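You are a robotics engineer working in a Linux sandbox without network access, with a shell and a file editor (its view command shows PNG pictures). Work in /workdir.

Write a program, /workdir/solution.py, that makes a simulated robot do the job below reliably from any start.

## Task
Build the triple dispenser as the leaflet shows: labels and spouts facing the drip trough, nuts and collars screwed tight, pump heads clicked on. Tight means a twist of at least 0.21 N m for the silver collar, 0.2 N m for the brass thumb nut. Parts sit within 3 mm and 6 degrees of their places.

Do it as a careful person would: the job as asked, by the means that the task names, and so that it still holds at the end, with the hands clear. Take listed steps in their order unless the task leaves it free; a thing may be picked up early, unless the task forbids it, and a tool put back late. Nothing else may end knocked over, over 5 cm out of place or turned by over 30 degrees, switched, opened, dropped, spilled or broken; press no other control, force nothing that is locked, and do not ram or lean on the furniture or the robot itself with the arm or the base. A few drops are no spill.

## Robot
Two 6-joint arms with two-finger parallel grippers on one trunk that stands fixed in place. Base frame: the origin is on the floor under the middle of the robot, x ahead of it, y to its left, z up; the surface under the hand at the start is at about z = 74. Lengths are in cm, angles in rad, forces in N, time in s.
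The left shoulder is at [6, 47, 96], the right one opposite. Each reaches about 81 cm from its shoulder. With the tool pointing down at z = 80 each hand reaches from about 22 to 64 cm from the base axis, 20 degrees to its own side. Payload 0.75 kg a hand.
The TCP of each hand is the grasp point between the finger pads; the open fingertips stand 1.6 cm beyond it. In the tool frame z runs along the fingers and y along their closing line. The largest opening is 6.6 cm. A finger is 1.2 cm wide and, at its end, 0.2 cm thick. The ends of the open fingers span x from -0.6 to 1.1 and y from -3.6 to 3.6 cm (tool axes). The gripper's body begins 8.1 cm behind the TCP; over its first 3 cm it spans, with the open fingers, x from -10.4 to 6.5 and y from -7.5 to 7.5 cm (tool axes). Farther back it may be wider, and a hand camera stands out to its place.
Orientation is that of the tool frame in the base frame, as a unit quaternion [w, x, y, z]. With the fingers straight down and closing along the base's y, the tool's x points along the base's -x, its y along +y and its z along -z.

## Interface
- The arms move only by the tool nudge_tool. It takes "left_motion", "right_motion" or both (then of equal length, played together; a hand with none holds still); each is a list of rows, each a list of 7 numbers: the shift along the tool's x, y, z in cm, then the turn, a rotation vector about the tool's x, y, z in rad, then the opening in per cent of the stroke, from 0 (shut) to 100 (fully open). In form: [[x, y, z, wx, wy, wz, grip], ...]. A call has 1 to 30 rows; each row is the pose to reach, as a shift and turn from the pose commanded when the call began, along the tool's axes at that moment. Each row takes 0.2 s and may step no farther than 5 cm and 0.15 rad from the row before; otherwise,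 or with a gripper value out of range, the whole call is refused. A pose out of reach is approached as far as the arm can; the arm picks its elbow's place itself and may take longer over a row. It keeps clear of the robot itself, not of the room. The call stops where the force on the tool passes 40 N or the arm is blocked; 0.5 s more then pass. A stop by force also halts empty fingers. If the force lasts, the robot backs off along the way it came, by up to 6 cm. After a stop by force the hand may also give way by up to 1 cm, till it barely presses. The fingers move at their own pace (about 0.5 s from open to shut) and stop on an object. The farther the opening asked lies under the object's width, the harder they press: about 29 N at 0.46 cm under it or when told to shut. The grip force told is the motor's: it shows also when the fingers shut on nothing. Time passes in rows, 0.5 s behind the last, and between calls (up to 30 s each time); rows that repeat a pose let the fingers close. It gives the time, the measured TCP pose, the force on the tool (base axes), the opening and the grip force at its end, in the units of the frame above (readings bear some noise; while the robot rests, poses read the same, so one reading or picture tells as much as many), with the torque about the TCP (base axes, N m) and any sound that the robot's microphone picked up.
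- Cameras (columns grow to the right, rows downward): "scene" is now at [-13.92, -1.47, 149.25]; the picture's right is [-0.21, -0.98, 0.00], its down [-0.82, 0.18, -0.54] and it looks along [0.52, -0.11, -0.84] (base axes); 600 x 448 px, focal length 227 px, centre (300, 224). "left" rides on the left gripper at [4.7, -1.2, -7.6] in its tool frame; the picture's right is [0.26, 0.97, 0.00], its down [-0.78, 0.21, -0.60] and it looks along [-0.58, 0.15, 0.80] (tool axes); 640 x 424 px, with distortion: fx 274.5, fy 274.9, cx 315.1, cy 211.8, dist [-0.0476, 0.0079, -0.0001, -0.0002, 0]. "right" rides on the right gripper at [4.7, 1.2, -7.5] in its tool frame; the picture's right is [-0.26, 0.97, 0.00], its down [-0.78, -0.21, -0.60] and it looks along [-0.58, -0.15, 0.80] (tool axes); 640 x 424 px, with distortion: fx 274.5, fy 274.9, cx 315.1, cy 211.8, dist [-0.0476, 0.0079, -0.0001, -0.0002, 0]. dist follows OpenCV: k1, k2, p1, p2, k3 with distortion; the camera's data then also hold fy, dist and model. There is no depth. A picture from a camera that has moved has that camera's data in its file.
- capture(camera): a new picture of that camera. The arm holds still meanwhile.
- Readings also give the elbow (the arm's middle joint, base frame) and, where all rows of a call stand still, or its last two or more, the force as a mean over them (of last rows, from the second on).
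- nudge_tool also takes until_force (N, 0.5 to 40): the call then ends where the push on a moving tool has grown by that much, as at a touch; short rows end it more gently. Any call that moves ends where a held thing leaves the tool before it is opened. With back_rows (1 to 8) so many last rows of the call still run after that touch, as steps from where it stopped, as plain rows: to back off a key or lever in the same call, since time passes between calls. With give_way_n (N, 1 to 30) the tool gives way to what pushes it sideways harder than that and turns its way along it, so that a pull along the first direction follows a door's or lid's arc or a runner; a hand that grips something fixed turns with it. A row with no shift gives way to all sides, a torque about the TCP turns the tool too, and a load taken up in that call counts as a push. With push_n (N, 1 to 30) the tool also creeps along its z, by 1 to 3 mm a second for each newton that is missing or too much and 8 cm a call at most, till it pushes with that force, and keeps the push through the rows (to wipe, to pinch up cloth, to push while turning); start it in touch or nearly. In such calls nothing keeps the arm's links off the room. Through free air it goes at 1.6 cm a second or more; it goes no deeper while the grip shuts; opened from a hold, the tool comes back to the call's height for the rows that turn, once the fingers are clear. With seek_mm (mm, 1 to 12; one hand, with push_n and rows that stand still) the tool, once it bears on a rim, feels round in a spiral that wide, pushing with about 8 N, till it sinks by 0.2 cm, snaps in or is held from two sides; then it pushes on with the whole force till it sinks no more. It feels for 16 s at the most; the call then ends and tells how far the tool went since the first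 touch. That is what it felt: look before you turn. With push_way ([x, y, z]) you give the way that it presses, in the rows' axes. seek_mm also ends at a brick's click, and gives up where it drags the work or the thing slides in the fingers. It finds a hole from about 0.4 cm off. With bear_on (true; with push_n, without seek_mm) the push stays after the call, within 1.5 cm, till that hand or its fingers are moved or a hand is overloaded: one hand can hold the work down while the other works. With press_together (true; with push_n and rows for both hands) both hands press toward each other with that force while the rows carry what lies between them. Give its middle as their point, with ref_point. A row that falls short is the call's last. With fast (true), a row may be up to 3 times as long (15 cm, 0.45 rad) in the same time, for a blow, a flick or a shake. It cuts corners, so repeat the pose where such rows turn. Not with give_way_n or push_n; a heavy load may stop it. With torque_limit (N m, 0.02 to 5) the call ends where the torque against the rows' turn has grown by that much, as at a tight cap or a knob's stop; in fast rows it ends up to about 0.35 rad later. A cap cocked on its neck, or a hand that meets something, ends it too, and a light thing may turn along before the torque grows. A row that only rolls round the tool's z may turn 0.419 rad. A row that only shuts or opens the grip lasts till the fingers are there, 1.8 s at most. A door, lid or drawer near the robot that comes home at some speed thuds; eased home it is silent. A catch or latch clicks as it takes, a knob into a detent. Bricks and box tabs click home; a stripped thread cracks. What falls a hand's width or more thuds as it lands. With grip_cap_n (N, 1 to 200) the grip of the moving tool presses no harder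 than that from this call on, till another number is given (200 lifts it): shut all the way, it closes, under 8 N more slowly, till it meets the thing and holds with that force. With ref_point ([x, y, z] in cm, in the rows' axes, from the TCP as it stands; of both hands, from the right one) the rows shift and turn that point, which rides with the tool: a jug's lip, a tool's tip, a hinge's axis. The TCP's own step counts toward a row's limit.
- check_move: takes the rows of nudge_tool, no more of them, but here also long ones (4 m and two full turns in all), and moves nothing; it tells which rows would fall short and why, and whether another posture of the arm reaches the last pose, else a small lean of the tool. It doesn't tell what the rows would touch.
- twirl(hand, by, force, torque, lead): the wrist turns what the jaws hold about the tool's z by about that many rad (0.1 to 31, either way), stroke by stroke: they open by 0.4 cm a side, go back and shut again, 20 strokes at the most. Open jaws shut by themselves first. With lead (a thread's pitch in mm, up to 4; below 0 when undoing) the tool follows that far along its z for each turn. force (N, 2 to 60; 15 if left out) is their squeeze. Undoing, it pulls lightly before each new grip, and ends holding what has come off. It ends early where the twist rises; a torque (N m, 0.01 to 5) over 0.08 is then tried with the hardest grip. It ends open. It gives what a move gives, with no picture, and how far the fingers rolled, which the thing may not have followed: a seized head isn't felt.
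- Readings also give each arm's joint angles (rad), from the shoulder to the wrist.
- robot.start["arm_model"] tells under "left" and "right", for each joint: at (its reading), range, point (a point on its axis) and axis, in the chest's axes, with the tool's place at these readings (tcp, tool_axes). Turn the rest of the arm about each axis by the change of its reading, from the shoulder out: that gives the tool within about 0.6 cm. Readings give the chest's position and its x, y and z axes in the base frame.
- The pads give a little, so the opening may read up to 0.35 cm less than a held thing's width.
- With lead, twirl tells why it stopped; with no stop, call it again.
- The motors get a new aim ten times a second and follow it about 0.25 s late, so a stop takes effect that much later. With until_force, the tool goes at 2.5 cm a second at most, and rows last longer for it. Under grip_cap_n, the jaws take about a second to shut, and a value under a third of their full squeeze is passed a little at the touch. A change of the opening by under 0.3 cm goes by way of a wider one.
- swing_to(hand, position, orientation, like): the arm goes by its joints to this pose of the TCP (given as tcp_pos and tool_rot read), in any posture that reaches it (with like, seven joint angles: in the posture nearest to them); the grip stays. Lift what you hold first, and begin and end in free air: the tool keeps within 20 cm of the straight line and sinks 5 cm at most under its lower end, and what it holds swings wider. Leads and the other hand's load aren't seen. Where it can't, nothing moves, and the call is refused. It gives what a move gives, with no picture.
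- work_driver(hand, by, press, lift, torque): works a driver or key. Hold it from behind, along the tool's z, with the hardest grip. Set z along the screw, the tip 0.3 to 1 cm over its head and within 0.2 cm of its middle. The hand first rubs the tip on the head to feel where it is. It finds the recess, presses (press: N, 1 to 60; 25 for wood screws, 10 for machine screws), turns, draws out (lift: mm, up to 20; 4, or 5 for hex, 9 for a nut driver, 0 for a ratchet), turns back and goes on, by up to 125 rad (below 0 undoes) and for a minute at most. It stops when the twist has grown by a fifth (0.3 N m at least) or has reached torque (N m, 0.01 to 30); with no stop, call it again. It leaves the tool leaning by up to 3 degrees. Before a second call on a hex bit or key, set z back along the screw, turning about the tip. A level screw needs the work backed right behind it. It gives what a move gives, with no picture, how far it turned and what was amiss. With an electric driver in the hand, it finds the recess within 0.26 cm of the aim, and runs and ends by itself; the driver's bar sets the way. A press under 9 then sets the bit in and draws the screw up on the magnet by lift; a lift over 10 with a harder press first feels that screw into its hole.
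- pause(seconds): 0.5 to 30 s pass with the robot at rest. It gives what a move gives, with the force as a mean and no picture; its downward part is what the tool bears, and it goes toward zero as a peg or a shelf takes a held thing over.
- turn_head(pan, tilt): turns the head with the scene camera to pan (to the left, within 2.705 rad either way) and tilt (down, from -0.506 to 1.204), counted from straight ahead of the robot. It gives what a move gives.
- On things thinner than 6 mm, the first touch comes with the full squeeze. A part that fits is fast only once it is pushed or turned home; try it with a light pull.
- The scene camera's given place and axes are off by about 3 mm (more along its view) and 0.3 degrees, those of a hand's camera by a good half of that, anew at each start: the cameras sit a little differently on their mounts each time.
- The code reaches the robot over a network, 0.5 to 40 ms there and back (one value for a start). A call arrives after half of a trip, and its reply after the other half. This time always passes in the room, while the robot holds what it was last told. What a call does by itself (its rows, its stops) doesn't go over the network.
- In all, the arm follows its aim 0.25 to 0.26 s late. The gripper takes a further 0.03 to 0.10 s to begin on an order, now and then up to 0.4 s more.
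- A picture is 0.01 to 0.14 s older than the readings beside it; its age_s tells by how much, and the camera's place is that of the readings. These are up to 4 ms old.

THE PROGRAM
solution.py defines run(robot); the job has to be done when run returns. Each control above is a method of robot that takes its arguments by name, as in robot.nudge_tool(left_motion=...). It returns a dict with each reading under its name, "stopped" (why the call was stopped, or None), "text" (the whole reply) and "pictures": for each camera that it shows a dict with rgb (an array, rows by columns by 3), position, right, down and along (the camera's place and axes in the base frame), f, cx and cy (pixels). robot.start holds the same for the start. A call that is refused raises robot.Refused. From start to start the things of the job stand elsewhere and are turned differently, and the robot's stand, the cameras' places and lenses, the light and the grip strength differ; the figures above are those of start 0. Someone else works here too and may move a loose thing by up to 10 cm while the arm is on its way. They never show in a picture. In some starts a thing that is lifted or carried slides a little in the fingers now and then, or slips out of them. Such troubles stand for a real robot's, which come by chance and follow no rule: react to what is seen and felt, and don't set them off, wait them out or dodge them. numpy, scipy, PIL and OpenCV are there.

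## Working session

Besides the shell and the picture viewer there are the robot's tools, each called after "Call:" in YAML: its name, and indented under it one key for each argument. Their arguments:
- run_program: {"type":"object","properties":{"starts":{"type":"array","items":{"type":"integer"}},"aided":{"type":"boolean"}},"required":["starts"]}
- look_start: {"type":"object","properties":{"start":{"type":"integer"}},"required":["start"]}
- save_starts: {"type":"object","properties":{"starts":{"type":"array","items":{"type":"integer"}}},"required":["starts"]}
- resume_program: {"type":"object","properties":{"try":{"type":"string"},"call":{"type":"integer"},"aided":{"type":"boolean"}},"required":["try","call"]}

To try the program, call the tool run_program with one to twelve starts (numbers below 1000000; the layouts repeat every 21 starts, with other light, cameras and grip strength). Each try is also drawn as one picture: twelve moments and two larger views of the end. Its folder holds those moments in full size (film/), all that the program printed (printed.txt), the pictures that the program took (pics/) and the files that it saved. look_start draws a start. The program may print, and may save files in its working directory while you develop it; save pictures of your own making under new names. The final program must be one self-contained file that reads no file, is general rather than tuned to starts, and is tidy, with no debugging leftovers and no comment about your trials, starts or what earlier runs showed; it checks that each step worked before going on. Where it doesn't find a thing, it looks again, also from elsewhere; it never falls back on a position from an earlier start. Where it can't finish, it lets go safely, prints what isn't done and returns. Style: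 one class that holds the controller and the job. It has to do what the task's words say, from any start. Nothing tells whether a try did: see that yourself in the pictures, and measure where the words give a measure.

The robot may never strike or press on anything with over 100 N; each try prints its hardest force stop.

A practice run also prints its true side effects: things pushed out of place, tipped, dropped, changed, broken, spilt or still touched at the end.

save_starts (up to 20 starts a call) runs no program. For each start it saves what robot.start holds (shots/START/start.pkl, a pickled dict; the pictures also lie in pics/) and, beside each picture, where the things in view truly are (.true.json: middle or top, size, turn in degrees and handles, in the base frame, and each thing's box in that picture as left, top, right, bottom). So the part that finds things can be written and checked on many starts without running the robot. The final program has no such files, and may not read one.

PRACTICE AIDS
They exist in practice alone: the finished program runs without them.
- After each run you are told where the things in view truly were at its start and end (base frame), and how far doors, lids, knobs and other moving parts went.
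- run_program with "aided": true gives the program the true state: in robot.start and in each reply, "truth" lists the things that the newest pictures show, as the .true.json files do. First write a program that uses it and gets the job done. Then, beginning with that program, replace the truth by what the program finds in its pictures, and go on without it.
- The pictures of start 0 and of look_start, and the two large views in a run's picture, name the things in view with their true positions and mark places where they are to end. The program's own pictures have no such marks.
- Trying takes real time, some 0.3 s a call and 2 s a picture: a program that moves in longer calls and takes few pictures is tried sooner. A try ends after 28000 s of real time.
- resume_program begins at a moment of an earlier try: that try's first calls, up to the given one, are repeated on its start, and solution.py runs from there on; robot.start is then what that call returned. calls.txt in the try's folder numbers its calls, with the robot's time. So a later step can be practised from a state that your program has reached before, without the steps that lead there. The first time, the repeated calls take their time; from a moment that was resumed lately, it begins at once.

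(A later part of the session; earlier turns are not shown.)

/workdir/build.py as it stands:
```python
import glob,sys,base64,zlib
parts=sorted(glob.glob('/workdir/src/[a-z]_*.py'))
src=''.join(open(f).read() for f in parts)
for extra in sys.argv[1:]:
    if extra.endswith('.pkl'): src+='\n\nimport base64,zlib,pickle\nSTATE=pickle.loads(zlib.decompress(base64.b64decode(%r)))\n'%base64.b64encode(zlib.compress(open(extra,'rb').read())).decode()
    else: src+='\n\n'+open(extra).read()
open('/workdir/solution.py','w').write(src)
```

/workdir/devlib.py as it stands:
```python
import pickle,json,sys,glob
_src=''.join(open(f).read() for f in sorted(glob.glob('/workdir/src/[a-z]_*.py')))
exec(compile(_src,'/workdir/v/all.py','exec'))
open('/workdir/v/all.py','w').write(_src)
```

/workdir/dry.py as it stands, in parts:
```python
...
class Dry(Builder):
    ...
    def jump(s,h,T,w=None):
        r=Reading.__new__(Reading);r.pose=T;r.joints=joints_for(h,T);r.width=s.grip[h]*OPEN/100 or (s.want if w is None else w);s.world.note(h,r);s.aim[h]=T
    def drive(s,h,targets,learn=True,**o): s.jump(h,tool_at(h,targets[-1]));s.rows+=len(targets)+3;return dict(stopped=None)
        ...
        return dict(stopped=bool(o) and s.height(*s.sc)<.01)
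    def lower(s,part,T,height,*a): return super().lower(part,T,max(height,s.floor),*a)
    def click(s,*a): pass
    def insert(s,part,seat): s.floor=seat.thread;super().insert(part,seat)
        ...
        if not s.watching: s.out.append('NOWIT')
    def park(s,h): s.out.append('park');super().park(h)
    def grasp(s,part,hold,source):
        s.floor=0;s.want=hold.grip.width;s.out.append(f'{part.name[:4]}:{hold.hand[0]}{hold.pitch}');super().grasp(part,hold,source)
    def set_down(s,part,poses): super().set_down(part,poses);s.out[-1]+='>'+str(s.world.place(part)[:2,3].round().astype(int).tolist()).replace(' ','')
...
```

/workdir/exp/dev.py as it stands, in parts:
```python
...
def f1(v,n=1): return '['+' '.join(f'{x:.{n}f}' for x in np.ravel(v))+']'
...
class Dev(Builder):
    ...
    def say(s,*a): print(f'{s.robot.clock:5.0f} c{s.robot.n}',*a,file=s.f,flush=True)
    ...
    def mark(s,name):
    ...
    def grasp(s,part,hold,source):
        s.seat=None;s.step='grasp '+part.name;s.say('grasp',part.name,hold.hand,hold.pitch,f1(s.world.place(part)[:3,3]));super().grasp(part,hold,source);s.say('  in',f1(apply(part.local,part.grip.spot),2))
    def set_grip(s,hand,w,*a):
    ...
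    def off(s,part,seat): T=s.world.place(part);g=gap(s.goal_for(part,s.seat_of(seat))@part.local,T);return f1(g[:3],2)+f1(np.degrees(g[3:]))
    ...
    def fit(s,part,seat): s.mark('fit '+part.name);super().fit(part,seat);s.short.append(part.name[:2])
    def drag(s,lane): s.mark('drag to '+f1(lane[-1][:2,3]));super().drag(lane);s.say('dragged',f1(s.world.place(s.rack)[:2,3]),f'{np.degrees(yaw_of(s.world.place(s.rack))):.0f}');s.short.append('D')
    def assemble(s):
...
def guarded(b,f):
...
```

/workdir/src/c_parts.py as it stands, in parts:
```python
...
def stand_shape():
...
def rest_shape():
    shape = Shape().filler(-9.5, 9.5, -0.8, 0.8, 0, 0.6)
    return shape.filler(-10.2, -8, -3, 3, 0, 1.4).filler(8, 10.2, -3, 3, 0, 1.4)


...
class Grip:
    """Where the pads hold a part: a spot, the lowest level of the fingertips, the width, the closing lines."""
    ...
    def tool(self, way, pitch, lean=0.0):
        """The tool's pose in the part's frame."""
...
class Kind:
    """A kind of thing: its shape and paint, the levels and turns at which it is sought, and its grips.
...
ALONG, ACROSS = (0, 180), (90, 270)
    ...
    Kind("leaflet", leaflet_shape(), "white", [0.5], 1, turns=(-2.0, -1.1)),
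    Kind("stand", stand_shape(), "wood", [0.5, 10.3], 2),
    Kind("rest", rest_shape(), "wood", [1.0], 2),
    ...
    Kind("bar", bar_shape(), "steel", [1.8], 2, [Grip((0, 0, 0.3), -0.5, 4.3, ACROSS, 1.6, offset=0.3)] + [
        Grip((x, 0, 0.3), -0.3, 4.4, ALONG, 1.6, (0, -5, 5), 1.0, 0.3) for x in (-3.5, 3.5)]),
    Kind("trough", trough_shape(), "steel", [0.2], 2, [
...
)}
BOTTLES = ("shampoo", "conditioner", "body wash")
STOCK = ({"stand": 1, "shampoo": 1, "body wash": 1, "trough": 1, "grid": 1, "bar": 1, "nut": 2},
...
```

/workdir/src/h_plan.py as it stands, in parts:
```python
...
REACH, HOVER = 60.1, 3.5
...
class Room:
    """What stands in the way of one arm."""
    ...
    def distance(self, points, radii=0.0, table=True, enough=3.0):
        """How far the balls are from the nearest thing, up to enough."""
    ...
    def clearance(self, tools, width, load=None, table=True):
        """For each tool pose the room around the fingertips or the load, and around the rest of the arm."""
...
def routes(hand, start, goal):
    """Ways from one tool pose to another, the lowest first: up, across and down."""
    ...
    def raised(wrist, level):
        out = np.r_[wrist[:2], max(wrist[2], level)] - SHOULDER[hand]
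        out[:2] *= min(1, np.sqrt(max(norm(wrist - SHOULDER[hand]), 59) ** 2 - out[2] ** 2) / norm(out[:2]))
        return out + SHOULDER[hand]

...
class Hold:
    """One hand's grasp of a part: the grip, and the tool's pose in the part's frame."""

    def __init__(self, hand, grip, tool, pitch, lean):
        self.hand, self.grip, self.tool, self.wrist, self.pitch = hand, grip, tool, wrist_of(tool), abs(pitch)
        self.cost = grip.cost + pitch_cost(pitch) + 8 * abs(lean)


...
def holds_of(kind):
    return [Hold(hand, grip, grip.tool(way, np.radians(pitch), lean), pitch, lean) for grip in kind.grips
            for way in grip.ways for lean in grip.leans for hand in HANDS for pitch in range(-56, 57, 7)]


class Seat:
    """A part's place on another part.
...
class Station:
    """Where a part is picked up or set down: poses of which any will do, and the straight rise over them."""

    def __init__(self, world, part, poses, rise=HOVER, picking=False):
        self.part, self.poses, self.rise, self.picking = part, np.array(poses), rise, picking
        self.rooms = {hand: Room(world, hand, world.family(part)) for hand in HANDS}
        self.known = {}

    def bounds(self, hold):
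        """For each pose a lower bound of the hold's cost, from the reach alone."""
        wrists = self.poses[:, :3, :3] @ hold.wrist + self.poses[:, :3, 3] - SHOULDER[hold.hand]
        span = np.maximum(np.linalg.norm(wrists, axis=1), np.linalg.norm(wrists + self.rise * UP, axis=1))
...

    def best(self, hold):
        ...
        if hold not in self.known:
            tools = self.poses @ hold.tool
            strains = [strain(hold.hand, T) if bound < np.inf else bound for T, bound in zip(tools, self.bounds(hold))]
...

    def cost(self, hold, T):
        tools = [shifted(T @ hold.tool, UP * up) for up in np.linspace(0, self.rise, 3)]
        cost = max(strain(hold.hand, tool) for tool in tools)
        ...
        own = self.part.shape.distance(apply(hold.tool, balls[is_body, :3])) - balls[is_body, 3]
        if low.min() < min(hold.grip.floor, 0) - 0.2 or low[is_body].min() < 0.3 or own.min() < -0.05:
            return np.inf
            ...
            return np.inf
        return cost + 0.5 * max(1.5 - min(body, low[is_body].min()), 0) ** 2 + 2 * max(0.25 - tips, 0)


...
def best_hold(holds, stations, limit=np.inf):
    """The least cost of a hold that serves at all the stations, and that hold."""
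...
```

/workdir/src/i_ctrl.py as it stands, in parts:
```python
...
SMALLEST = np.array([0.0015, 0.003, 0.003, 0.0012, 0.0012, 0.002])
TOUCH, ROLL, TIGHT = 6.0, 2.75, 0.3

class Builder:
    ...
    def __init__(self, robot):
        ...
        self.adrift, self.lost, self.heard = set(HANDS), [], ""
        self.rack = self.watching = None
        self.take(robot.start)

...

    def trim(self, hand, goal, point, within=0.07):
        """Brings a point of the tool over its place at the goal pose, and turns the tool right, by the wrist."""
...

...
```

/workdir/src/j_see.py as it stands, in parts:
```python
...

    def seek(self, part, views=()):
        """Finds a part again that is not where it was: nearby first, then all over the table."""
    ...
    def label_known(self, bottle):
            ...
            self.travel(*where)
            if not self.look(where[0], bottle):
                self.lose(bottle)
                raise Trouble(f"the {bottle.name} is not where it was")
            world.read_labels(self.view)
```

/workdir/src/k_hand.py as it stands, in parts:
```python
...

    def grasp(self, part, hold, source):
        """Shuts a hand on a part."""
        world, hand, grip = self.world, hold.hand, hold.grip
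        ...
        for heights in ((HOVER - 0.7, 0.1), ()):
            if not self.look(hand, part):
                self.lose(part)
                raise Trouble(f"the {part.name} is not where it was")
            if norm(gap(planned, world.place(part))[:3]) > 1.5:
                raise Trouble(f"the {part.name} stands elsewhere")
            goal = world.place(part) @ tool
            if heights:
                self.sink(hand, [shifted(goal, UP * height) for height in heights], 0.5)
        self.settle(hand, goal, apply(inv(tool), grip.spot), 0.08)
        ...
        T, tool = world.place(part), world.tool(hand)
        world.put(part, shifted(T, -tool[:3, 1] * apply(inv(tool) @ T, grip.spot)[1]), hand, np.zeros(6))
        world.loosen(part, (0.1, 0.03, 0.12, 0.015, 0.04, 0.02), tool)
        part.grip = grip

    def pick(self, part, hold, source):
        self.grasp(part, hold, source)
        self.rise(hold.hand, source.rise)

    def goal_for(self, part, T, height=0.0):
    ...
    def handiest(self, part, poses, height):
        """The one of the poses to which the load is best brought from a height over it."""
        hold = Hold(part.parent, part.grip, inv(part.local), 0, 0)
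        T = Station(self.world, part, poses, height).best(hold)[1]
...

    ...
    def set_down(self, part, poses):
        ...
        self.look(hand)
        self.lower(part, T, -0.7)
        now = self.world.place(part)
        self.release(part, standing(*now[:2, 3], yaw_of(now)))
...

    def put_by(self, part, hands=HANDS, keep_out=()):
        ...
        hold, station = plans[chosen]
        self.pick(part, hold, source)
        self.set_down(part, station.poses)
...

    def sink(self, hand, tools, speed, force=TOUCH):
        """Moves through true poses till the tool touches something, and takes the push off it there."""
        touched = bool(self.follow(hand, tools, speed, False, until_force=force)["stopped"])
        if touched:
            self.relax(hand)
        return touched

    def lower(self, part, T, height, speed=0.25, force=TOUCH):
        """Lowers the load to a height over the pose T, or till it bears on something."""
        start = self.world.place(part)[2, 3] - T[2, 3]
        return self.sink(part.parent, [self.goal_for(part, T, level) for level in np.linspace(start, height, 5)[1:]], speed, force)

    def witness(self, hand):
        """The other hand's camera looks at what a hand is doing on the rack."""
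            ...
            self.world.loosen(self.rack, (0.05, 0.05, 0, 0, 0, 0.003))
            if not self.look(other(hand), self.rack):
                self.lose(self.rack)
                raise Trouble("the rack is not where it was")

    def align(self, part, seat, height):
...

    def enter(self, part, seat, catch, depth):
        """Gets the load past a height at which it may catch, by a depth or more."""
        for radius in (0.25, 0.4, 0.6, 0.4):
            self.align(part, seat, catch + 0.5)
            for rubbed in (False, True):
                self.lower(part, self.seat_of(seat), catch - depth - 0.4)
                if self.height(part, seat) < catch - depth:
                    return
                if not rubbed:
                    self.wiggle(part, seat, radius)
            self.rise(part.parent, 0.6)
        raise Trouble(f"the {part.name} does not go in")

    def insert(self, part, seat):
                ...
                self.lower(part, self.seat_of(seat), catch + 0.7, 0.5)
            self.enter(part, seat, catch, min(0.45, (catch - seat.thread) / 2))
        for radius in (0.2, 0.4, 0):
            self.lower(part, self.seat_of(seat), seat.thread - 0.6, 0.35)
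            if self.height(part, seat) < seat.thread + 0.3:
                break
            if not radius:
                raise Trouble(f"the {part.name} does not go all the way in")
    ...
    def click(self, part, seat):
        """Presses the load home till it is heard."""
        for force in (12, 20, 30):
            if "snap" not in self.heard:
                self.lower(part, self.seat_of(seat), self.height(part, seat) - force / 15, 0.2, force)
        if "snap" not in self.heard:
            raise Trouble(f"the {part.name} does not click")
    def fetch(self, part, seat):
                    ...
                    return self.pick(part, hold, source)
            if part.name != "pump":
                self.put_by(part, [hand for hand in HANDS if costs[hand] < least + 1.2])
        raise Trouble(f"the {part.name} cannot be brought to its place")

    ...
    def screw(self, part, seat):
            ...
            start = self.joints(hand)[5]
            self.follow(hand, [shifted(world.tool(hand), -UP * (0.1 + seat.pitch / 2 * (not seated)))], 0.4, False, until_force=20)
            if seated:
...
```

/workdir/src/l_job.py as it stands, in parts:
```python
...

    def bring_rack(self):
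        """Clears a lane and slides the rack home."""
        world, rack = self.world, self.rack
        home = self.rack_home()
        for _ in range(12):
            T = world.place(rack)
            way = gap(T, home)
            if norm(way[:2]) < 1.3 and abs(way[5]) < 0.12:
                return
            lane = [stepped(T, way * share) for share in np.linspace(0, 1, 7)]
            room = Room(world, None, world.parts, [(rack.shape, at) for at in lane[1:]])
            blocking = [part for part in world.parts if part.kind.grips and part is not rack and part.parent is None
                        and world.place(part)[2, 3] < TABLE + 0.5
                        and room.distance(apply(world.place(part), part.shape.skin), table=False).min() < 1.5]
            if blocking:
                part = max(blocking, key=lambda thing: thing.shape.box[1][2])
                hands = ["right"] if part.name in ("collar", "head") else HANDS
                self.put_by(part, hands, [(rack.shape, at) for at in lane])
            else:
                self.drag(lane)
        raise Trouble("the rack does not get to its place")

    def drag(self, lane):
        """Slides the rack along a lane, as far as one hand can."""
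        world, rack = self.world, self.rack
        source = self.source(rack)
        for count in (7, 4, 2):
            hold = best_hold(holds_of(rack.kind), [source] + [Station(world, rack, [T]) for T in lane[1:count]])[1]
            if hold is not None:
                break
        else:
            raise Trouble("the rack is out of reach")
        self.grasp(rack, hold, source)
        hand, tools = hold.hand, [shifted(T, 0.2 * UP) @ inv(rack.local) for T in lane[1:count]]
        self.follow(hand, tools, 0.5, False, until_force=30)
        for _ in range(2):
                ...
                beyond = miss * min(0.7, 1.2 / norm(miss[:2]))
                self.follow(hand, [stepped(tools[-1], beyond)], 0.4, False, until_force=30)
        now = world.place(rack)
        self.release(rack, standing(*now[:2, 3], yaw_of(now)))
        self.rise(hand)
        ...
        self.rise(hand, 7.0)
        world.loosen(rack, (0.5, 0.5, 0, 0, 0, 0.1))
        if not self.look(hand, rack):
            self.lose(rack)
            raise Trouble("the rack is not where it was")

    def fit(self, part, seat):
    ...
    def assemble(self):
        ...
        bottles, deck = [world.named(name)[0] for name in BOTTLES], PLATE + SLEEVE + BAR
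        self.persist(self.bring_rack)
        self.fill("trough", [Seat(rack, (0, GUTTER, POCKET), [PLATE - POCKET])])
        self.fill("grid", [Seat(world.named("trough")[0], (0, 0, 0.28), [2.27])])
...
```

```bash
cd /workdir && cat > t27.py <<'E'
from devlib import *
np.set_printoptions(precision=1,suppress=True,linewidth=200)
for f in sorted(glob.glob('runs/01[3]*/plays.pkl')):
    P=pickle.load(open(f,'rb'))
    for p in P:
        h=p['h']
        if p['f'][2]>4.5 or p['stop']:
            q=p['q'];J=jacobian(h,q);tau=J[:3].T@p['f']/100;st,fr=lag_of(q)
            T=tool_at(h,q);print(f[9:16],p['n'],(p['load'] or '')[:4],p['fn'][-3][:8],'r',round(norm(T[:2,3]-SHOULDER[h][:2])),'z',round(T[2,3]),'F',p['f'],'tau',tau[1:3],'dq',1000*(p['aims'][-1]-q-st)[1:3],'fr',1000*fr[1:3],'dz',round(tool_at(h,p['aims'][-1]-st)[2,3]-T[2,3],2),(p['stop'] or '')[11:16])
E
python3 t27.py | awk 'NR%2==0' | head -48
```

```text
start0/ 50 sham lower r 49 z 87 F [-0.8  0.5 13.1] tau [-6.3 -3. ] dq [16.3 21.6] fr [15.7  8. ] dz -1.43 
start0/ 139 coll lower r 49 z 89 F [-1.2 -2.3  7.3] tau [-3.4 -1.4] dq [21.2  8.4] fr [14.6  8. ] dz -1.26 
start0/ 155  grasp r 36 z 76 F [-2.  -0.4  7.5] tau [-2.3 -0.4] dq [ 2.8 -5.6] fr [10.3  8. ] dz -0.0 
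start0/ 225 slee lower r 46 z 84 F [-4.6 -2.6 15.7] tau [-6.5 -2.2] dq [22.5  9.8] fr [13.6  8. ] dz -1.27 
start0/ 244 nut lower r 45 z 88 F [ 0.4 -1.1 11.9] tau [-5.4 -3.2] dq [16.4  9.6] fr [13.7  8. ] dz -1.0 
start16 44 sham set_down r 46 z 86 F [-1.2  1.7 14.8] tau [-6.6 -3.5] dq [24.2  8.3] fr [13.2  8. ] dz -1.31 
start16 79 sham lower r 47 z 86 F [-2.  -2.2 13.5] tau [-6.  -2.6] dq [24.4  8.4] fr [13.9  8. ] dz -1.36 
start16 181 pump lower r 47 z 89 F [ 0.3 -1.4 11.1] tau [-5.2 -3.1] dq [21.3 16.7] fr [13.8  8. ] dz -1.47 
start16 214 coll lower r 47 z 89 F [-0.3  0.3  8.7] tau [-4.1 -2.4] dq [11.8 16.5] fr [14.  8.] dz -1.0 
start16 273 slee set_down r 46 z 82 F [-2.2  2.3 13.6] tau [-5.9 -2.3] dq [33.  -8.6] fr [13.6  8. ] dz -1.31 
start16 316  grasp r 62 z 76 F [ 6.4 -4.2  6.5] tau [-5.6 -4.1] dq [ 32.6 -31.4] fr [17.9  8. ] dz -1.07 
start16 330  settle r 58 z 76 F [2.4 5.2 8.7] tau [-6.2 -4.2] dq [16.7 -4.6] fr [17.2  8. ] dz -0.84 
start16 356 nut lower r 43 z 88 F [-2.3 -1.2 11.3] tau [-4.6 -2.1] dq [16.3 11.1] fr [12.9  8. ] dz -0.98 
start16 359 nut t r 43 z 87 F [ 0.3 -0.4  5.3] tau [-2.3 -1.4] dq [-1.9  3.3] fr [12.8  8. ] dz -0.0 
start17 58  settle r 55 z 86 F [1.8 1.  6.4] tau [-3.7 -2.5] dq [18.5  5.2] fr [16.3  8. ] dz -1.17 
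start17 60  grasp r 55 z 86 F [2.1 0.5 7. ] tau [-4.1 -2.7] dq [17.1  6.4] fr [16.3  8. ] dz -1.13 
start17 93 pump wiggle r 50 z 99 F [-0.9 -1.   6. ] tau [-3.1 -1.6] dq [25.4  7. ] fr [15.2  8. ] dz -1.49 
start17 120 pump wiggle r 50 z 99 F [-1.3 -1.7  6.6] tau [-3.4 -1.6] dq [24.7  8. ] fr [15.2  8. ] dz -1.49 
start17 139 pump wiggle r 50 z 99 F [-2.  -2.1  5.7] tau [-2.9 -1.2] dq [28.   0.7] fr [15.  8.] dz -1.45 
start17 182 pump lower r 51 z 89 F [-2.8 -0.8 20.6] tau [-10.2  -5.8] dq [37.6 18.7] fr [14.4  8. ] dz -2.46 
start17 229 coll settle r 50 z 90 F [ 1.5 -0.4  5.6] tau [-2.9 -1.8] dq [8.1 8.7] fr [15.3  8. ] dz -0.64 
start17 232 coll wiggle r 51 z 89 F [-4.6 -4.   5.3] tau [-2.3  0.2] dq [21.   3.9] fr [15.4  8. ] dz -1.18 
start17 263 head lower r 50 z 92 F [ 2.8  1.9 15.3] tau [-7.8 -4.9] dq [26.9 15.8] fr [15.6  8. ] dz -1.8 
start17 265 head lower r 50 z 92 F [-1.2 -1.5 24.3] tau [-12.1  -6.2] dq [42.8 27.8] fr [15.6  8. ] dz -2.95 
start17 267 head lower r 50 z 91 F [-1.5 -2.4 21.3] tau [-10.5  -5.1] dq [46.6 24.8] fr [15.6  8. ] dz -3.05 
start17 286 slee set_down r 43 z 82 F [ 1.8 -2.9  4.7] tau [-2.5 -2.4] dq [ 0.  -0.9] fr [12.7  8. ] dz 0.02 
start17 312  settle r 38 z 76 F [-1.4  0.3  6.2] tau [-2.1 -0.6] dq [ 1.7 -8.3] fr [11.  8.] dz 0.09 
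start17 314  settle r 38 z 76 F [-4.2  3.9 13.8] tau [-4.1 -0. ] dq [ 0.6 -6.7] fr [11.  8.] dz 0.1 
start17 316  settle r 38 z 76 F [-6.5  6.5 17.3] tau [-4.7  0.8] dq [  2.7 -10.6] fr [11.  8.] dz 0.1 
start17 318  grasp r 39 z 76 F [-4.4  0.9  7.6] tau [-2.2  0.2] dq [ 3.  -9.4] fr [11.  8.] dz 0.06 
start17 324 nut set_down r 41 z 76 F [ 0.7 -0.5 10.3] tau [-4.4 -2.4] dq [ 0.  -1.6] fr [11.6  8. ] dz 0.03 
start17 342 nut set_down r 43 z 76 F [ 1.4 -2.4  6.1] tau [-3.2 -2.4] dq [-1.6  2.1] fr [12.4  8. ] dz 0.02 
start17 356 nut set_down r 29 z 76 F [-0.5  0.1  5.2] tau [-1.4 -0.5] dq [21.6 -6.6] fr [8.4 8. ] dz -0.59 row 8
start17 379 nut lower r 46 z 88 F [-1.7 -1.4 15.2] tau [-6.8 -3.4] dq [40.8 22.6] fr [14.1  8. ] dz -2.48 
```

```bash
cd /workdir && python3 - <<'E'
def sub(p,*pairs):
    p='/workdir/src/'+p;s=open(p).read()
    for a,b in zip(pairs[::2],pairs[1::2]):
        assert a in s,(p,a)
        s=s.replace(a,b)
    open(p,'w').write(s)
sub('c_parts.py',
'''Kind("stand", stand_shape(), "wood", [0.5, 10.3], 2),''','''Kind("stand", stand_shape(), "wood", [0.5, 10.3], 2, [Grip((x, 0, 10.2), 9.4, 4.0, ACROSS) for x in (0, -2.8, 2.8)]),''',
'''Grip((x, 0, 0.3), -0.3, 4.4, ALONG, 1.6, (0, -5, 5), 1.0, 0.3)''','''Grip((x, 0, 0.3), -0.25, 4.55, ALONG, 1.4, (0, -5, 5, -10, 10), 1.0, 0.3)''',
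'''    return shape.filler(-10.2, -8, -3, 3, 0, 1.4).filler(8, 10.2, -3, 3, 0, 1.4)''','''    return shape.filler(-9.8, -8.4, -3, 3, 0, 1.4).filler(8.4, 9.8, -3, 3, 0, 1.4)''')
sub('h_plan.py',
'''    """One hand's grasp of a part: the grip, and the tool's pose in the part's frame."""

    def __init__(self, hand, grip, tool, pitch, lean):
        self.hand, self.grip, self.tool, self.wrist, self.pitch = hand, grip, tool, wrist_of(tool), abs(pitch)
''','''    """One hand's grasp of a part: the grip, and the tool's pose in the part's frame, as it lies and once lifted."""

    def __init__(self, hand, grip, tool, lifted, pitch=0, lean=0):
        self.hand, self.grip, self.tool, self.lifted, self.pitch = hand, grip, tool, lifted, abs(pitch)
''',
'''    return [Hold(hand, grip, grip.tool(way, np.radians(pitch), lean), pitch, lean) for grip in kind.grips
            for way in grip.ways for lean in grip.leans for hand in HANDS for pitch in range(-56, 57, 7)]''',
'''    return [Hold(hand, grip, grip.tool(way, np.radians(pitch), lean), grip.tool(way, np.radians(pitch)), pitch, lean)
            for grip in kind.grips for way in grip.ways for lean in grip.leans for hand in HANDS for pitch in range(-56, 57, 7)]''',
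'''    def __init__(self, world, part, poses, rise=HOVER, picking=False):
        self.part, self.poses, self.rise, self.picking = part, np.array(poses), rise, picking
''','''    def __init__(self, world, part, poses, rise=HOVER, picking=False):
        self.part, self.poses, self.rise, self.picking = part, np.array(poses), rise, picking
''',
'''    def bounds(self, hold):''','''    def tool(self, hold):
        return hold.tool if self.picking else hold.lifted

    def bounds(self, hold):''',
'''@ hold.wrist +''','''@ wrist_of(self.tool(hold)) +''',
'''tools = self.poses @ hold.tool''','''tools = self.poses @ self.tool(hold)''',
'''shifted(T @ hold.tool, UP * up) for''','''shifted(T @ self.tool(hold), UP * up) for''',
'''        if low.min() < min(hold.grip.floor, 0) - 0.2 or low[is_body].min() < 0.3 or own.min() < -0.05:''','''        if low[is_body].min() < 0.3 or own.min() < -0.05:''')
sub('i_ctrl.py',
'TOUCH, ROLL, TIGHT = 6.0, 2.75, 0.3','TOUCH, ROLL, TIGHT = 4.5, 2.75, 0.3',
'''    def trim(self''','''    def guard(self, hand):
        """A change of the force that the joints' friction does not reach in the arm's posture."""
        return float(np.interp(self.joints(hand)[2] - CRANK, (0.6, 1.6), (25, 14)))

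    def sink(self, hand, tools, speed, press=0.0):
        """Moves through true poses; tells whether the tool came to bear on something, and then eases off."""
        stopped = self.follow(hand, tools, speed, False, until_force=min(self.guard(hand) + press, 38))["stopped"]
        touched = bool(stopped) or self.world.readings[hand].force[2] > TOUCH
        if touched:
            self.relax(hand)
        return touched

    def trim(self''')
sub('k_hand.py',
'''            goal = world.place(part) @ tool
''','''            goal = world.place(part) @ tool
            goal = shifted(goal, UP * max(TABLE - 0.05 - apply(goal, np.vstack(finger_hulls(grip.opening)))[:, 2].min(), 0))
''',
'''        world.put(part, shifted(T, -tool[:3, 1] * apply(inv(tool) @ T, grip.spot)[1]), hand, np.zeros(6))
''','''        if lift:
            T = stepped(T, np.r_[0, 0, 0, gap(T @ hold.lifted, T @ hold.tool)[3:]], apply(T, grip.spot))
        world.put(part, shifted(T, -tool[:3, 1] * apply(inv(tool) @ T, grip.spot)[1]), hand, np.zeros(6))
''',
'''        part.grip = grip

    def pick(self, part, hold, source):
        self.grasp(part, hold, source)
        self.rise(hold.hand, source.rise)
''','''        part.grip = grip
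        if lift:
            self.rise(hand, source.rise)
''',
'''    def grasp(self, part, hold, source):
        """Shuts a hand on a part."""''','''    def grasp(self, part, hold, source, lift=True):
        """Shuts a hand on a part, and lifts it."""''',
'self.pick(','self.grasp(',
'''        hold = Hold(part.parent, part.grip, inv(part.local), 0, 0)''','''        hold = Hold(part.parent, part.grip, inv(part.local), inv(part.local))''',
'''    def sink(self, hand, tools, speed, force=TOUCH):
        """Moves through true poses till the tool touches something, and takes the push off it there."""
        touched = bool(self.follow(hand, tools, speed, False, until_force=force)["stopped"])
        if touched:
            self.relax(hand)
        return touched

    def lower(self, part, T, height, speed=0.25, force=TOUCH):
        """Lowers the load to a height over the pose T, or till it bears on something."""
''','''    def lower(self, part, T, height, speed=0.2, press=0.0):
        """Lowers the load to a height over the pose T; tells whether it came to bear on something."""
''','speed, force)\n\n    def witness','speed, press)\n\n    def witness',
'''        self.lower(part, T, -0.7)
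''','''        for height in (-0.25, -0.7):
            if self.lower(part, T, height):
                break
''',
'''    def enter(self, part, seat, catch, depth):
        """Gets the load past a height at which it may catch, by a depth or more."""
        for radius in (0.25, 0.4, 0.6, 0.4):
            self.align(part, seat, catch + 0.5)
            for rubbed in (False, True):
                self.lower(part, self.seat_of(seat), catch - depth - 0.4)
                if self.height(part, seat) < catch - depth:
                    return
                if not rubbed:
                    self.wiggle(part, seat, radius)
            self.rise(part.parent, 0.6)
        raise Trouble(f"the {part.name} does not go in")
''','''    def passes(self, part, seat, level):
        """Lowers the load till it is under a level; false if it bears on something before."""
        for beyond in (0.25, 0.65):
            touched = self.lower(part, self.seat_of(seat), level - beyond)
            if touched or self.height(part, seat) < level - 0.1:
                break
        return self.height(part, seat) < level

    def enter(self, part, seat, catch):
        """Gets the load past a height at which it may catch."""
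        level = max(catch - 0.4, (catch + seat.thread) / 2)
        for radius in (0.25, 0.4, 0.6, 0.4):
            self.align(part, seat, catch + 0.5)
            if self.passes(part, seat, level):
                return
            self.wiggle(part, seat, radius)
            if self.passes(part, seat, level):
                return
            self.rise(part.parent, 0.6)
        raise Trouble(f"the {part.name} does not go in")
''',
'''            self.enter(part, seat, catch, min(0.45, (catch - seat.thread) / 2))
        for radius in (0.2, 0.4, 0):
            self.lower(part, self.seat_of(seat), seat.thread - 0.6, 0.35)
            if self.height(part, seat) < seat.thread + 0.3:
                break
''','''            self.enter(part, seat, catch)
        if self.height(part, seat) > seat.thread + 1.2:
            self.lower(part, self.seat_of(seat), seat.thread + 0.6, 0.5)
        for radius in (0.2, 0.4, 0):
            self.lower(part, self.seat_of(seat), seat.thread - 0.35)
            if self.height(part, seat) < seat.thread + 0.3:
                break
''',
'''        for force in (12, 20, 30):
            if "snap" not in self.heard:
                self.lower(part, self.seat_of(seat), self.height(part, seat) - force / 15, 0.2, force)
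''','''        for depth in (0.5, 1.0, 1.8):
            if "snap" not in self.heard:
                self.lower(part, self.seat_of(seat), self.height(part, seat) - depth, press=8 * depth)
''',
'''            if part.name != "pump":
                self.put_by''','''            if part.name != "pump":
                self.uncover(part)
                self.put_by''',
'0.4, False, until_force=20)','0.4, False, until_force=30)')
sub('l_job.py',
'''    def bring_rack(self):
        """Clears a lane and slides the rack home."""
        world, rack = self.world, self.rack
        home = self.rack_home()
        for _ in range(12):
            T = world.place(rack)
            way = gap(T, home)
            if norm(way[:2]) < 1.3 and abs(way[5]) < 0.12:
                return
            lane = [stepped(T, way * share) for share in np.linspace(0, 1, 7)]
            room = Room(world, None, world.parts, [(rack.shape, at) for at in lane[1:]])
            blocking = [part for part in world.parts if part.kind.grips and part is not rack and part.parent is None
                        and world.place(part)[2, 3] < TABLE + 0.5
                        and room.distance(apply(world.place(part), part.shape.skin), table=False).min() < 1.5]
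            if blocking:
                part = max(blocking, key=lambda thing: thing.shape.box[1][2])
                hands = ["right"] if part.name in ("collar", "head") else HANDS
                self.put_by(part, hands, [(rack.shape, at) for at in lane])
            else:
                self.drag(lane)
        raise Trouble("the rack does not get to its place")

    def drag(self, lane):
        """Slides the rack along a lane, as far as one hand can."""
        world, rack = self.world, self.rack
        source = self.source(rack)
        for count in (7, 4, 2):
            hold = best_hold(holds_of(rack.kind), [source] + [Station(world, rack, [T]) for T in lane[1:count]])[1]
            if hold is not None:
                break
        else:
            raise Trouble("the rack is out of reach")
        self.grasp(rack, hold, source)
        hand, tools = hold.hand, [shifted(T, 0.2 * UP) @ inv(rack.local) for T in lane[1:count]]
''','''    def in_the_way(self, thing, lane, margin):
        """The things on the table that a thing would come near on a lane."""
        world = self.world
        room = Room(world, None, world.parts, [(thing.shape, T) for T in lane[1:]])
        return [part for part in world.parts if part is not thing and part.parent is None
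                and room.distance(apply(world.place(part), part.shape.skin), table=False).min() < margin]

    def shove(self, thing, home, margin=1.5):
        """Clears a lane and slides a big thing along it."""
        for _ in range(12):
            T = self.world.place(thing)
            way = gap(T, home)
            if norm(way[:2]) < 1.3 and abs(way[5]) < 0.12:
                return
            lane = [stepped(T, way * share) for share in np.linspace(0, 1, 7)]
            blocking = [part for part in self.in_the_way(thing, lane, margin) if part.name not in FURNITURE + ("bar",)]
            if blocking:
                part = max(blocking, key=lambda part: part.shape.box[1][2])
                self.put_by(part, ["right"] if part.name in ("collar", "head") else HANDS, [(thing.shape, at) for at in lane])
            else:
                self.drag(thing, lane)
        raise Trouble(f"the {thing.name} does not get to its place")

    def uncover(self, part):
        """Slides the pumps' stand a little aside if it keeps the hands from a part."""
        world, stand = self.world, self.world.named("stand")[0]

        def effort(T):
            local, stand.local = stand.local, T
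            cost = best_hold(holds_of(part.kind), [self.source(part)])[0]
            stand.local = local
            return min(cost, 20)

        if effort(stand.local) > 6 and norm(gap(stand.local, world.place(part))[:2]) < 22:
            options = []
            for angle in np.radians(np.arange(0, 360, 30)):
                T = shifted(self.stand_at, (3.6 * np.cos(angle), 3.6 * np.sin(angle), 0))
                blocking = self.in_the_way(stand, [T, T], 0.6)
                if not any(thing is part or thing.name in FURNITURE for thing in blocking):
                    options.append((effort(T) + len(blocking), T))
            cost, T = min(options, key=lambda option: option[0], default=(np.inf, None))
            if cost < effort(stand.local) - 2:
                self.shove(stand, T, 0.6)

    def drag(self, thing, lane):
        """Slides a thing along a lane, as far as one hand can."""
        world, source = self.world, self.source(thing)
        for count in (7, 4, 2):
            hold = best_hold(holds_of(thing.kind), [source] + [Station(world, thing, [T], picking=True) for T in lane[1:count]])[1]
            if hold is not None:
                break
        else:
            raise Trouble(f"the {thing.name} is out of reach")
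        self.grasp(thing, hold, source, False)
        hand, tools = hold.hand, [shifted(T, 0.2 * UP) @ inv(thing.local) for T in lane[1:count]]
''',
'''        now = world.place(rack)
        self.release(rack, standing(*now[:2, 3], yaw_of(now)))''','''        now = world.place(thing)
        self.release(thing, standing(*now[:2, 3], yaw_of(now)))''',
'''        world.loosen(rack, (0.5, 0.5, 0, 0, 0, 0.1))
        if not self.look(hand, rack):
            self.lose(rack)
            raise Trouble("the rack is not where it was")
''','''        world.loosen(thing, (0.5, 0.5, 0, 0, 0, 0.1))
        self.check(hand, thing)
''',
'''        self.persist(self.bring_rack)
''','''        self.stand_at = world.place(world.named("stand")[0])
        self.persist(self.shove, rack, self.rack_home())
''')
sub('c_parts.py','BOTTLES = (','FURNITURE = ("rack", "stand", "rest", "leaflet")\nBOTTLES = (')
sub('i_ctrl.py','self.rack = self.watching = None','self.rack = self.stand_at = self.watching = None')
sub('j_see.py','''    def seek(self''','''    def check(self, hand, part):
        """Makes sure with a hand's camera that a part is where it is thought to be."""
        if not self.look(hand, part):
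            self.lose(part)
            raise Trouble(f"the {part.name} is not where it should be")

    def seek(self''',
'''            if not self.look(where[0], bottle):
                self.lose(bottle)
                raise Trouble(f"the {bottle.name} is not where it was")
''','''            self.check(where[0], bottle)
''')
sub('k_hand.py','''            if not self.look(hand, part):
                self.lose(part)
                raise Trouble(f"the {part.name} is not where it was")
''','''            self.check(hand, part)
''','''            if not self.look(other(hand), self.rack):
                self.lose(self.rack)
                raise Trouble("the rack is not where it was")
''','''            self.check(other(hand), self.rack)
''','''        if not self.look(hand, part):
            self.lose(part)
            raise Trouble(f"the {part.name} did not stay in its place")
''','''        self.check(hand, part)
''')
s=open('/workdir/exp/dev.py').read()
s=s.replace("def grasp(s,part,hold,source):","def grasp(s,part,hold,source,*a):").replace("super().grasp(part,hold,source)","super().grasp(part,hold,source,*a)").replace("hold.hand,hold.pitch,f1","hold.hand,hold.pitch,part.kind.grips.index(hold.grip),f'{hold.cost:.1f}',f1")
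s=s.replace("def drag(s,lane): s.mark('drag to '+f1(lane[-1][:2,3]));super().drag(lane);s.say('dragged',f1(s.world.place(s.rack)[:2,3]),f'{np.degrees(yaw_of(s.world.place(s.rack))):.0f}')","def drag(s,p,lane): s.mark('drag to '+f1(lane[-1][:2,3]));super().drag(p,lane);s.say('dragged',f1(s.world.place(p)[:2,3]),f'{np.degrees(yaw_of(s.world.place(p))):.0f}')")
s=s.replace("""    def lower(s,part,T,height,*a):
        r=super().lower(part,T,height,*a);s.say(f'  lower {height:.2f}',s.off(part,s.seat) if s.seat else f'{s.world.place(part)[2,3]-T[2,3]:.2f}','F',f1(s.world.readings[part.parent].force,0));return r""","""    def relax(s,hand): s.F=s.world.readings[hand].force;super().relax(hand)
    def lower(s,part,T,height,*a,**o):
        r=super().lower(part,T,height,*a,**o);F=s.world.readings[part.parent].force;s.say(f'  lower {height:.2f}',s.off(part,s.seat) if s.seat else f'{s.world.place(part)[2,3]-T[2,3]:.2f}','F',f1(F,0),*(['TOUCH',f1(s.F,0)] if r else []));return r""")
open('/workdir/exp/dev.py','w').write(s)
s=open('/workdir/dry.py').read()
s=s.replace("def grasp(s,part,hold,source):","def grasp(s,part,hold,source,*a):").replace("super().grasp(part,hold,source)","super().grasp(part,hold,source,*a)").replace("r.pose=T;","r.pose=T;r.force=np.zeros(3);")
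s=s.replace("def lower(s,part,T,height,*a): return super().lower(part,T,max(height,s.floor),*a)","def lower(s,part,T,height,*a): return super().lower(part,T,max(height,s.floor),*a) or height<s.floor")
s=s.replace("{hold.pitch}')","{hold.pitch}'+'^'*(not np.allclose(hold.tool,hold.lifted)))")
s=s.replace("s.out.append('park')","s.out.append('P')")
open('/workdir/dry.py','w').write(s)
E
(timeout 570 python3 dry.py 0 1 7 > v/d1.txt 2>&1 & timeout 570 python3 dry.py 10 18 13 9 > v/d2.txt 2>&1; wait); cat v/d1.txt v/d2.txt
```

```text
0 sham:l0>[45,14] grid:r7>[27,-38] trou:r0>[57,-58] nut:l0>[30,15] rack:r0 trou:r0 P grid:r0 body:l28 P cond:l28>[57,25] cond:l14 sham:l0 P slee:l21>[45,-5] slee:r0 P slee:l0 bar:r28^>[50,-18] bar:r0 P nut:l21 P>[47,-3] nut:r7 P nut:l0 P pump:r0 pump:r0 pump:r7 coll:r0 coll:r0 P coll:r7 P head:r0 head:r0 head:r0 P | 1207s looks 279 cpu 41
1 grid:r0>[37,-36] trou:l0>[40,42] head:r7>[35,-48] coll:r0>[62,-36] coll:r7>[32,-40] nut:l0>[55,25] nut:l7>[30,14] rack:l14 trou:l0 grid:r0 P body:l35 P cond:l14 sham:l0 P !!! the left arm has no free way | 279s looks 54 cpu 13
7 grid:r0>[27,-38] trou:r0>[45,-36] head:r0>[58,-43] rack:l7 trou:r0 P grid:r0 body:l28 P cond:l14 sham:l0 P slee:l21>[45,-5] slee:r0 P slee:l0 bar:l21>[48,9] bar:l14 P nut:l0>[45,2] nut:r21 P nut:l0 pump:r0 pump:r7 pump:r14 coll:r0 stan:r0 coll:r14>[62,-36] coll:r0 P head:r0 head:r0 | 1037s looks 244 cpu 32
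10 sham:l0>[38,17] trou:r0>[37,-58] head:r0>[60,-58] rack:r7 trou:r0 grid:r0 sham:l28 P cond:l14 body:l0 P slee:l0>[28,12] slee:r14 P slee:l0 bar:r42^>[35,-48] bar:r0 P nut:r35 P nut:l7 pump:r0 pump:r0 pump:r7 coll:r0 coll:r0 P coll:r14 head:r0 head:r0 P head:r35>[55,-20] head:r0 P | 1178s looks 273 cpu 38
18 grid:r0>[35,-38] trou:l0>[35,22] head:r0>[55,-48] head:r0>[40,-53] coll:r0>[32,-56] rack:l21^ trou:l7 grid:r0 P body:l35 P cond:l21 sham:l7 P slee:l21>[47,-3] slee:r7 P slee:l0 bar:l42^ P>[52,-5] bar:r14 P nut:l21 P>[48,0] nut:r21 P nut:l7 pump:r14 pump:r14 pump:r21 coll:r0 coll:r0 P coll:r7 P head:r0 head:r0 head:r0 P | 1224s looks 279 cpu 37
13 grid:r0>[32,-40] trou:l0>[37,20] head:r0>[50,-53] rack:r14 trou:l14 P grid:r0 P body:l0 P>[32,12] body:r21 P cond:l21 P sham:l14 P slee:l0>[32,12] slee:r21 P slee:l0 bar:r35 P>[62,-55] bar:r0 nut:l0 P>[32,12] nut:r21 P nut:l0 pump:r0 pump:r7 pump:r14 coll:r0 coll:r0 P stan:r0 coll:r28>[52,-13] coll:r0 P head:r0 head:r0 P head:r0 P | 1251s looks 282 cpu 44
9 trou:l0>[37,50] head:r0>[62,-43] rack:l21 trou:l7 grid:r0 P body:l0>[32,12] body:r21 P cond:l21 P sham:l14 P slee:l0>[32,10] slee:r14 P slee:l0 bar:l35 P>[52,0] bar:r21 P nut:l0>[32,12] nut:r21 P nut:l0 pump:r0 pump:r0 P pump:r7 coll:r0 coll:r28 P coll:r21 head:r0 head:r7 head:r7 P | 1184s looks 273 cpu 37
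```

```bash
cd /workdir && sed -i 's/+ 8 \* abs(lean)/+ 20 * abs(lean)/' src/h_plan.py && cat > t28.py <<'E'
from dry import *
np.set_printoptions(precision=2,suppress=True,linewidth=200)
class D(Dry):
    def travel(s,h,goal):
        try: super().travel(h,goal)
        except Trouble:
            W=s.world;print('from',W.tool(h)[:3,3],s.joints(h),'to',goal[:3,3],joints_for(h,goal),W.load(h),s.route(h,goal)[0],len(list(routes(h,W.tool(h),goal))))
            for p in W.parts: print(p.name,W.place(p)[:2,3],end='; ')
            lack,tools=s.route(h,goal)
            if tools: print([np.round(x,1) for x in Room(W,h).clearance(tools,s.grip[h]*OPEN/100)])
            raise
b=D(int(sys.argv[1]))
try: b.assemble()
except Trouble as e: print(b.out)
E
python3 t28.py 1
```

```text
from [43.99 28.25 89.68] [-0.46  0.33  1.69  0.    1.13 -0.21] to [36.45 -1.06 89.48] [-1.01  0.88  0.73 -0.    1.53  0.83] <devlib.Part object at 0x7fdb66e77890> 1.7742181457846031 10
stand [ 51.93 -25.17]; rack [34.26 -7.87]; shampoo [43.8 28.3]; pump [ 52.6 -19.7]; conditioner [36.5  -7.87]; pump [ 51.9 -25.2]; body wash [ 36.5  -14.87]; pump [ 51.3 -30.6]; sleeve [34.2 33.3]; sleeve [50.1 31.1]; bar [66.3  6.6]; rest [66.3  6.6]; trough [30.8  -7.87]; grid [30.8  -7.87]; collar [ 62.5 -35.5]; head [ 35. -48.]; collar [ 32.5 -40.5]; head [ 41.22 -26.8 ]; leaflet [73.38  4.89]; nut [55.  24.5]; nut [30.  14.5]; head [ 70.86 -21.18]; collar [ 53.08 -38.53]; [array([3., 3., 3., 3., 3., 3., 3., 3., 3., 3., 3., 3., 3., 3., 3., 3., 3., 3., 3., 3., 3., 3., 3., 3., 3., 3., 3., 3., 3., 3., 3., 3., 3., 3., 3., 3., 3., 3., 3., 3., 3., 3.]), array([3., 3., 3., 3., 3., 3., 3., 3., 3., 3., 3., 3., 3., 3., 3., 3., 3., 3., 3., 3., 3., 3., 3., 3., 3., 3., 3., 3., 3., 3., 3., 3., 3., 3., 3., 3., 3., 3., 3., 3., 3.,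 3.])]
['grid:r0>[37,-36]', 'trou:l0>[40,42]', 'head:r7>[35,-48]', 'coll:r0>[62,-36]', 'coll:r7>[32,-40]', 'nut:l0>[55,25]', 'nut:l7>[30,14]', 'rack:l14', 'trou:l0', 'grid:r0', 'P', 'body:l35', 'P', 'cond:l14', 'sham:l0', 'P']
```

```bash
cd /workdir && cat > sub.py <<'E'
def sub(p,*pairs):
    p='/workdir/'+('src/'+p if '/' not in p else p);s=open(p).read()
    for a,b in zip(pairs[::2],pairs[1::2]):
        assert a in s,(p,a)
        s=s.replace(a,b)
    open(p,'w').write(s)
E
python3 - <<'E'
from sub import sub
sub('h_plan.py','SHOULDER[hand]), 59) ** 2','SHOULDER[hand]), 59.7) ** 2',
'''        return cost + 0.5 * max(1.5''','''        high = wrist_of(tools[0]) + UP * max(TABLE + 16 - T[2, 3], 0) * (not self.picking)
        cost += 0.8 * max(norm(high - SHOULDER[hold.hand]) - 60, 0)
        return cost + 0.5 * max(1.5''')
E
cat > exp/r4.py <<'E'
def steps(b):
    b.take_stock(b.survey());b.mark('stock');W=b.world;rack=b.rack
    pickle.dump([(p.name,W.place(p),p.faces) for p in W.parts]+[('table',W.table,0)],open('world.pkl','wb'))
    def t(f,*a):
        try: f(*a)
        except Trouble as e:
            b.say('FAIL',e);b.short.append('FAIL '+str(e))
            for h in HANDS:
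                if W.load(h): p=W.load(h);b.release(p,W.place(p));b.rise(h)
    b.stand_at=W.place(W.named('stand')[0]);deck=11.2
    b.persist(b.shove,rack,b.rack_home())
    pockets=[Seat(rack,(k*PITCH,ROW,POCKET),[PLATE-POCKET]) for k in(-1,0,1)]
    name,seat=min(zip(BOTTLES,pockets),key=lambda pr:b.seat_of(pr[1])[1,3]);bottle=W.named(name)[0]
    t(b.fill,name,[seat])
    t(b.fill,"sleeve",[Seat(rack,(x,ROW,PLATE),[ROD_TOP-PLATE]) for x in(-ROD,ROD)])
    t(b.fill,"bar",[Seat(rack,(0,ROW,deck-BAR),[POCKET+BOTTLE-deck+BAR,ROD_TOP-deck+BAR])])
    t(b.fill,"nut",[min([Seat(rack,(x,ROW,deck),[ROD_TOP-deck],.7,.14) for x in(-ROD,ROD)],key=lambda s:b.seat_of(s)[1,3])])
    t(b.fill,"pump",[Seat(bottle,(0,0,BOTTLE-FLANGE),[FLANGE,2.55])])
    t(b.fill,"collar",[Seat(bottle,(0,0,11.2),[4.75,3.1,1.55],.9,.4)])
    t(b.fill,"head",[Seat(bottle,(0,0,14.95),[1.0],clicks=True)])
def run(robot):
    b=Dev(robot);guarded(b,lambda:steps(b))
E
timeout 300 python3 dry.py 1; python3 build.py exp/dev.py exp/r4.py; touch KEEP
```

```text
1 grid:r0>[37,-36] trou:l0>[40,42] head:r7>[35,-48] coll:r0>[62,-36] coll:r7>[32,-40] nut:l0>[55,25] nut:l7>[30,14] rack:l14 trou:l0 grid:r0 P body:l35 P>[47,-5] body:r7 P cond:l21 P sham:l7 P slee:l21>[45,-3] slee:r7 P slee:l0 bar:l49>[53,2] bar:r28 P nut:r21 P nut:l0 pump:r0 pump:r0 P pump:r7 coll:r7 coll:r7 P coll:r0 P head:r0 head:r0 P head:r35>[62,-38] head:r0 P | 1288s looks 288 cpu 84
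```

```bash
cd /workdir && sed -i "s/            for h in HANDS:\$/            b.lost.clear()\n            for h in HANDS:/" exp/r4.py && python3 build.py exp/dev.py exp/r4.py && python3 -c "import solution"
```

```text
(no output)
```

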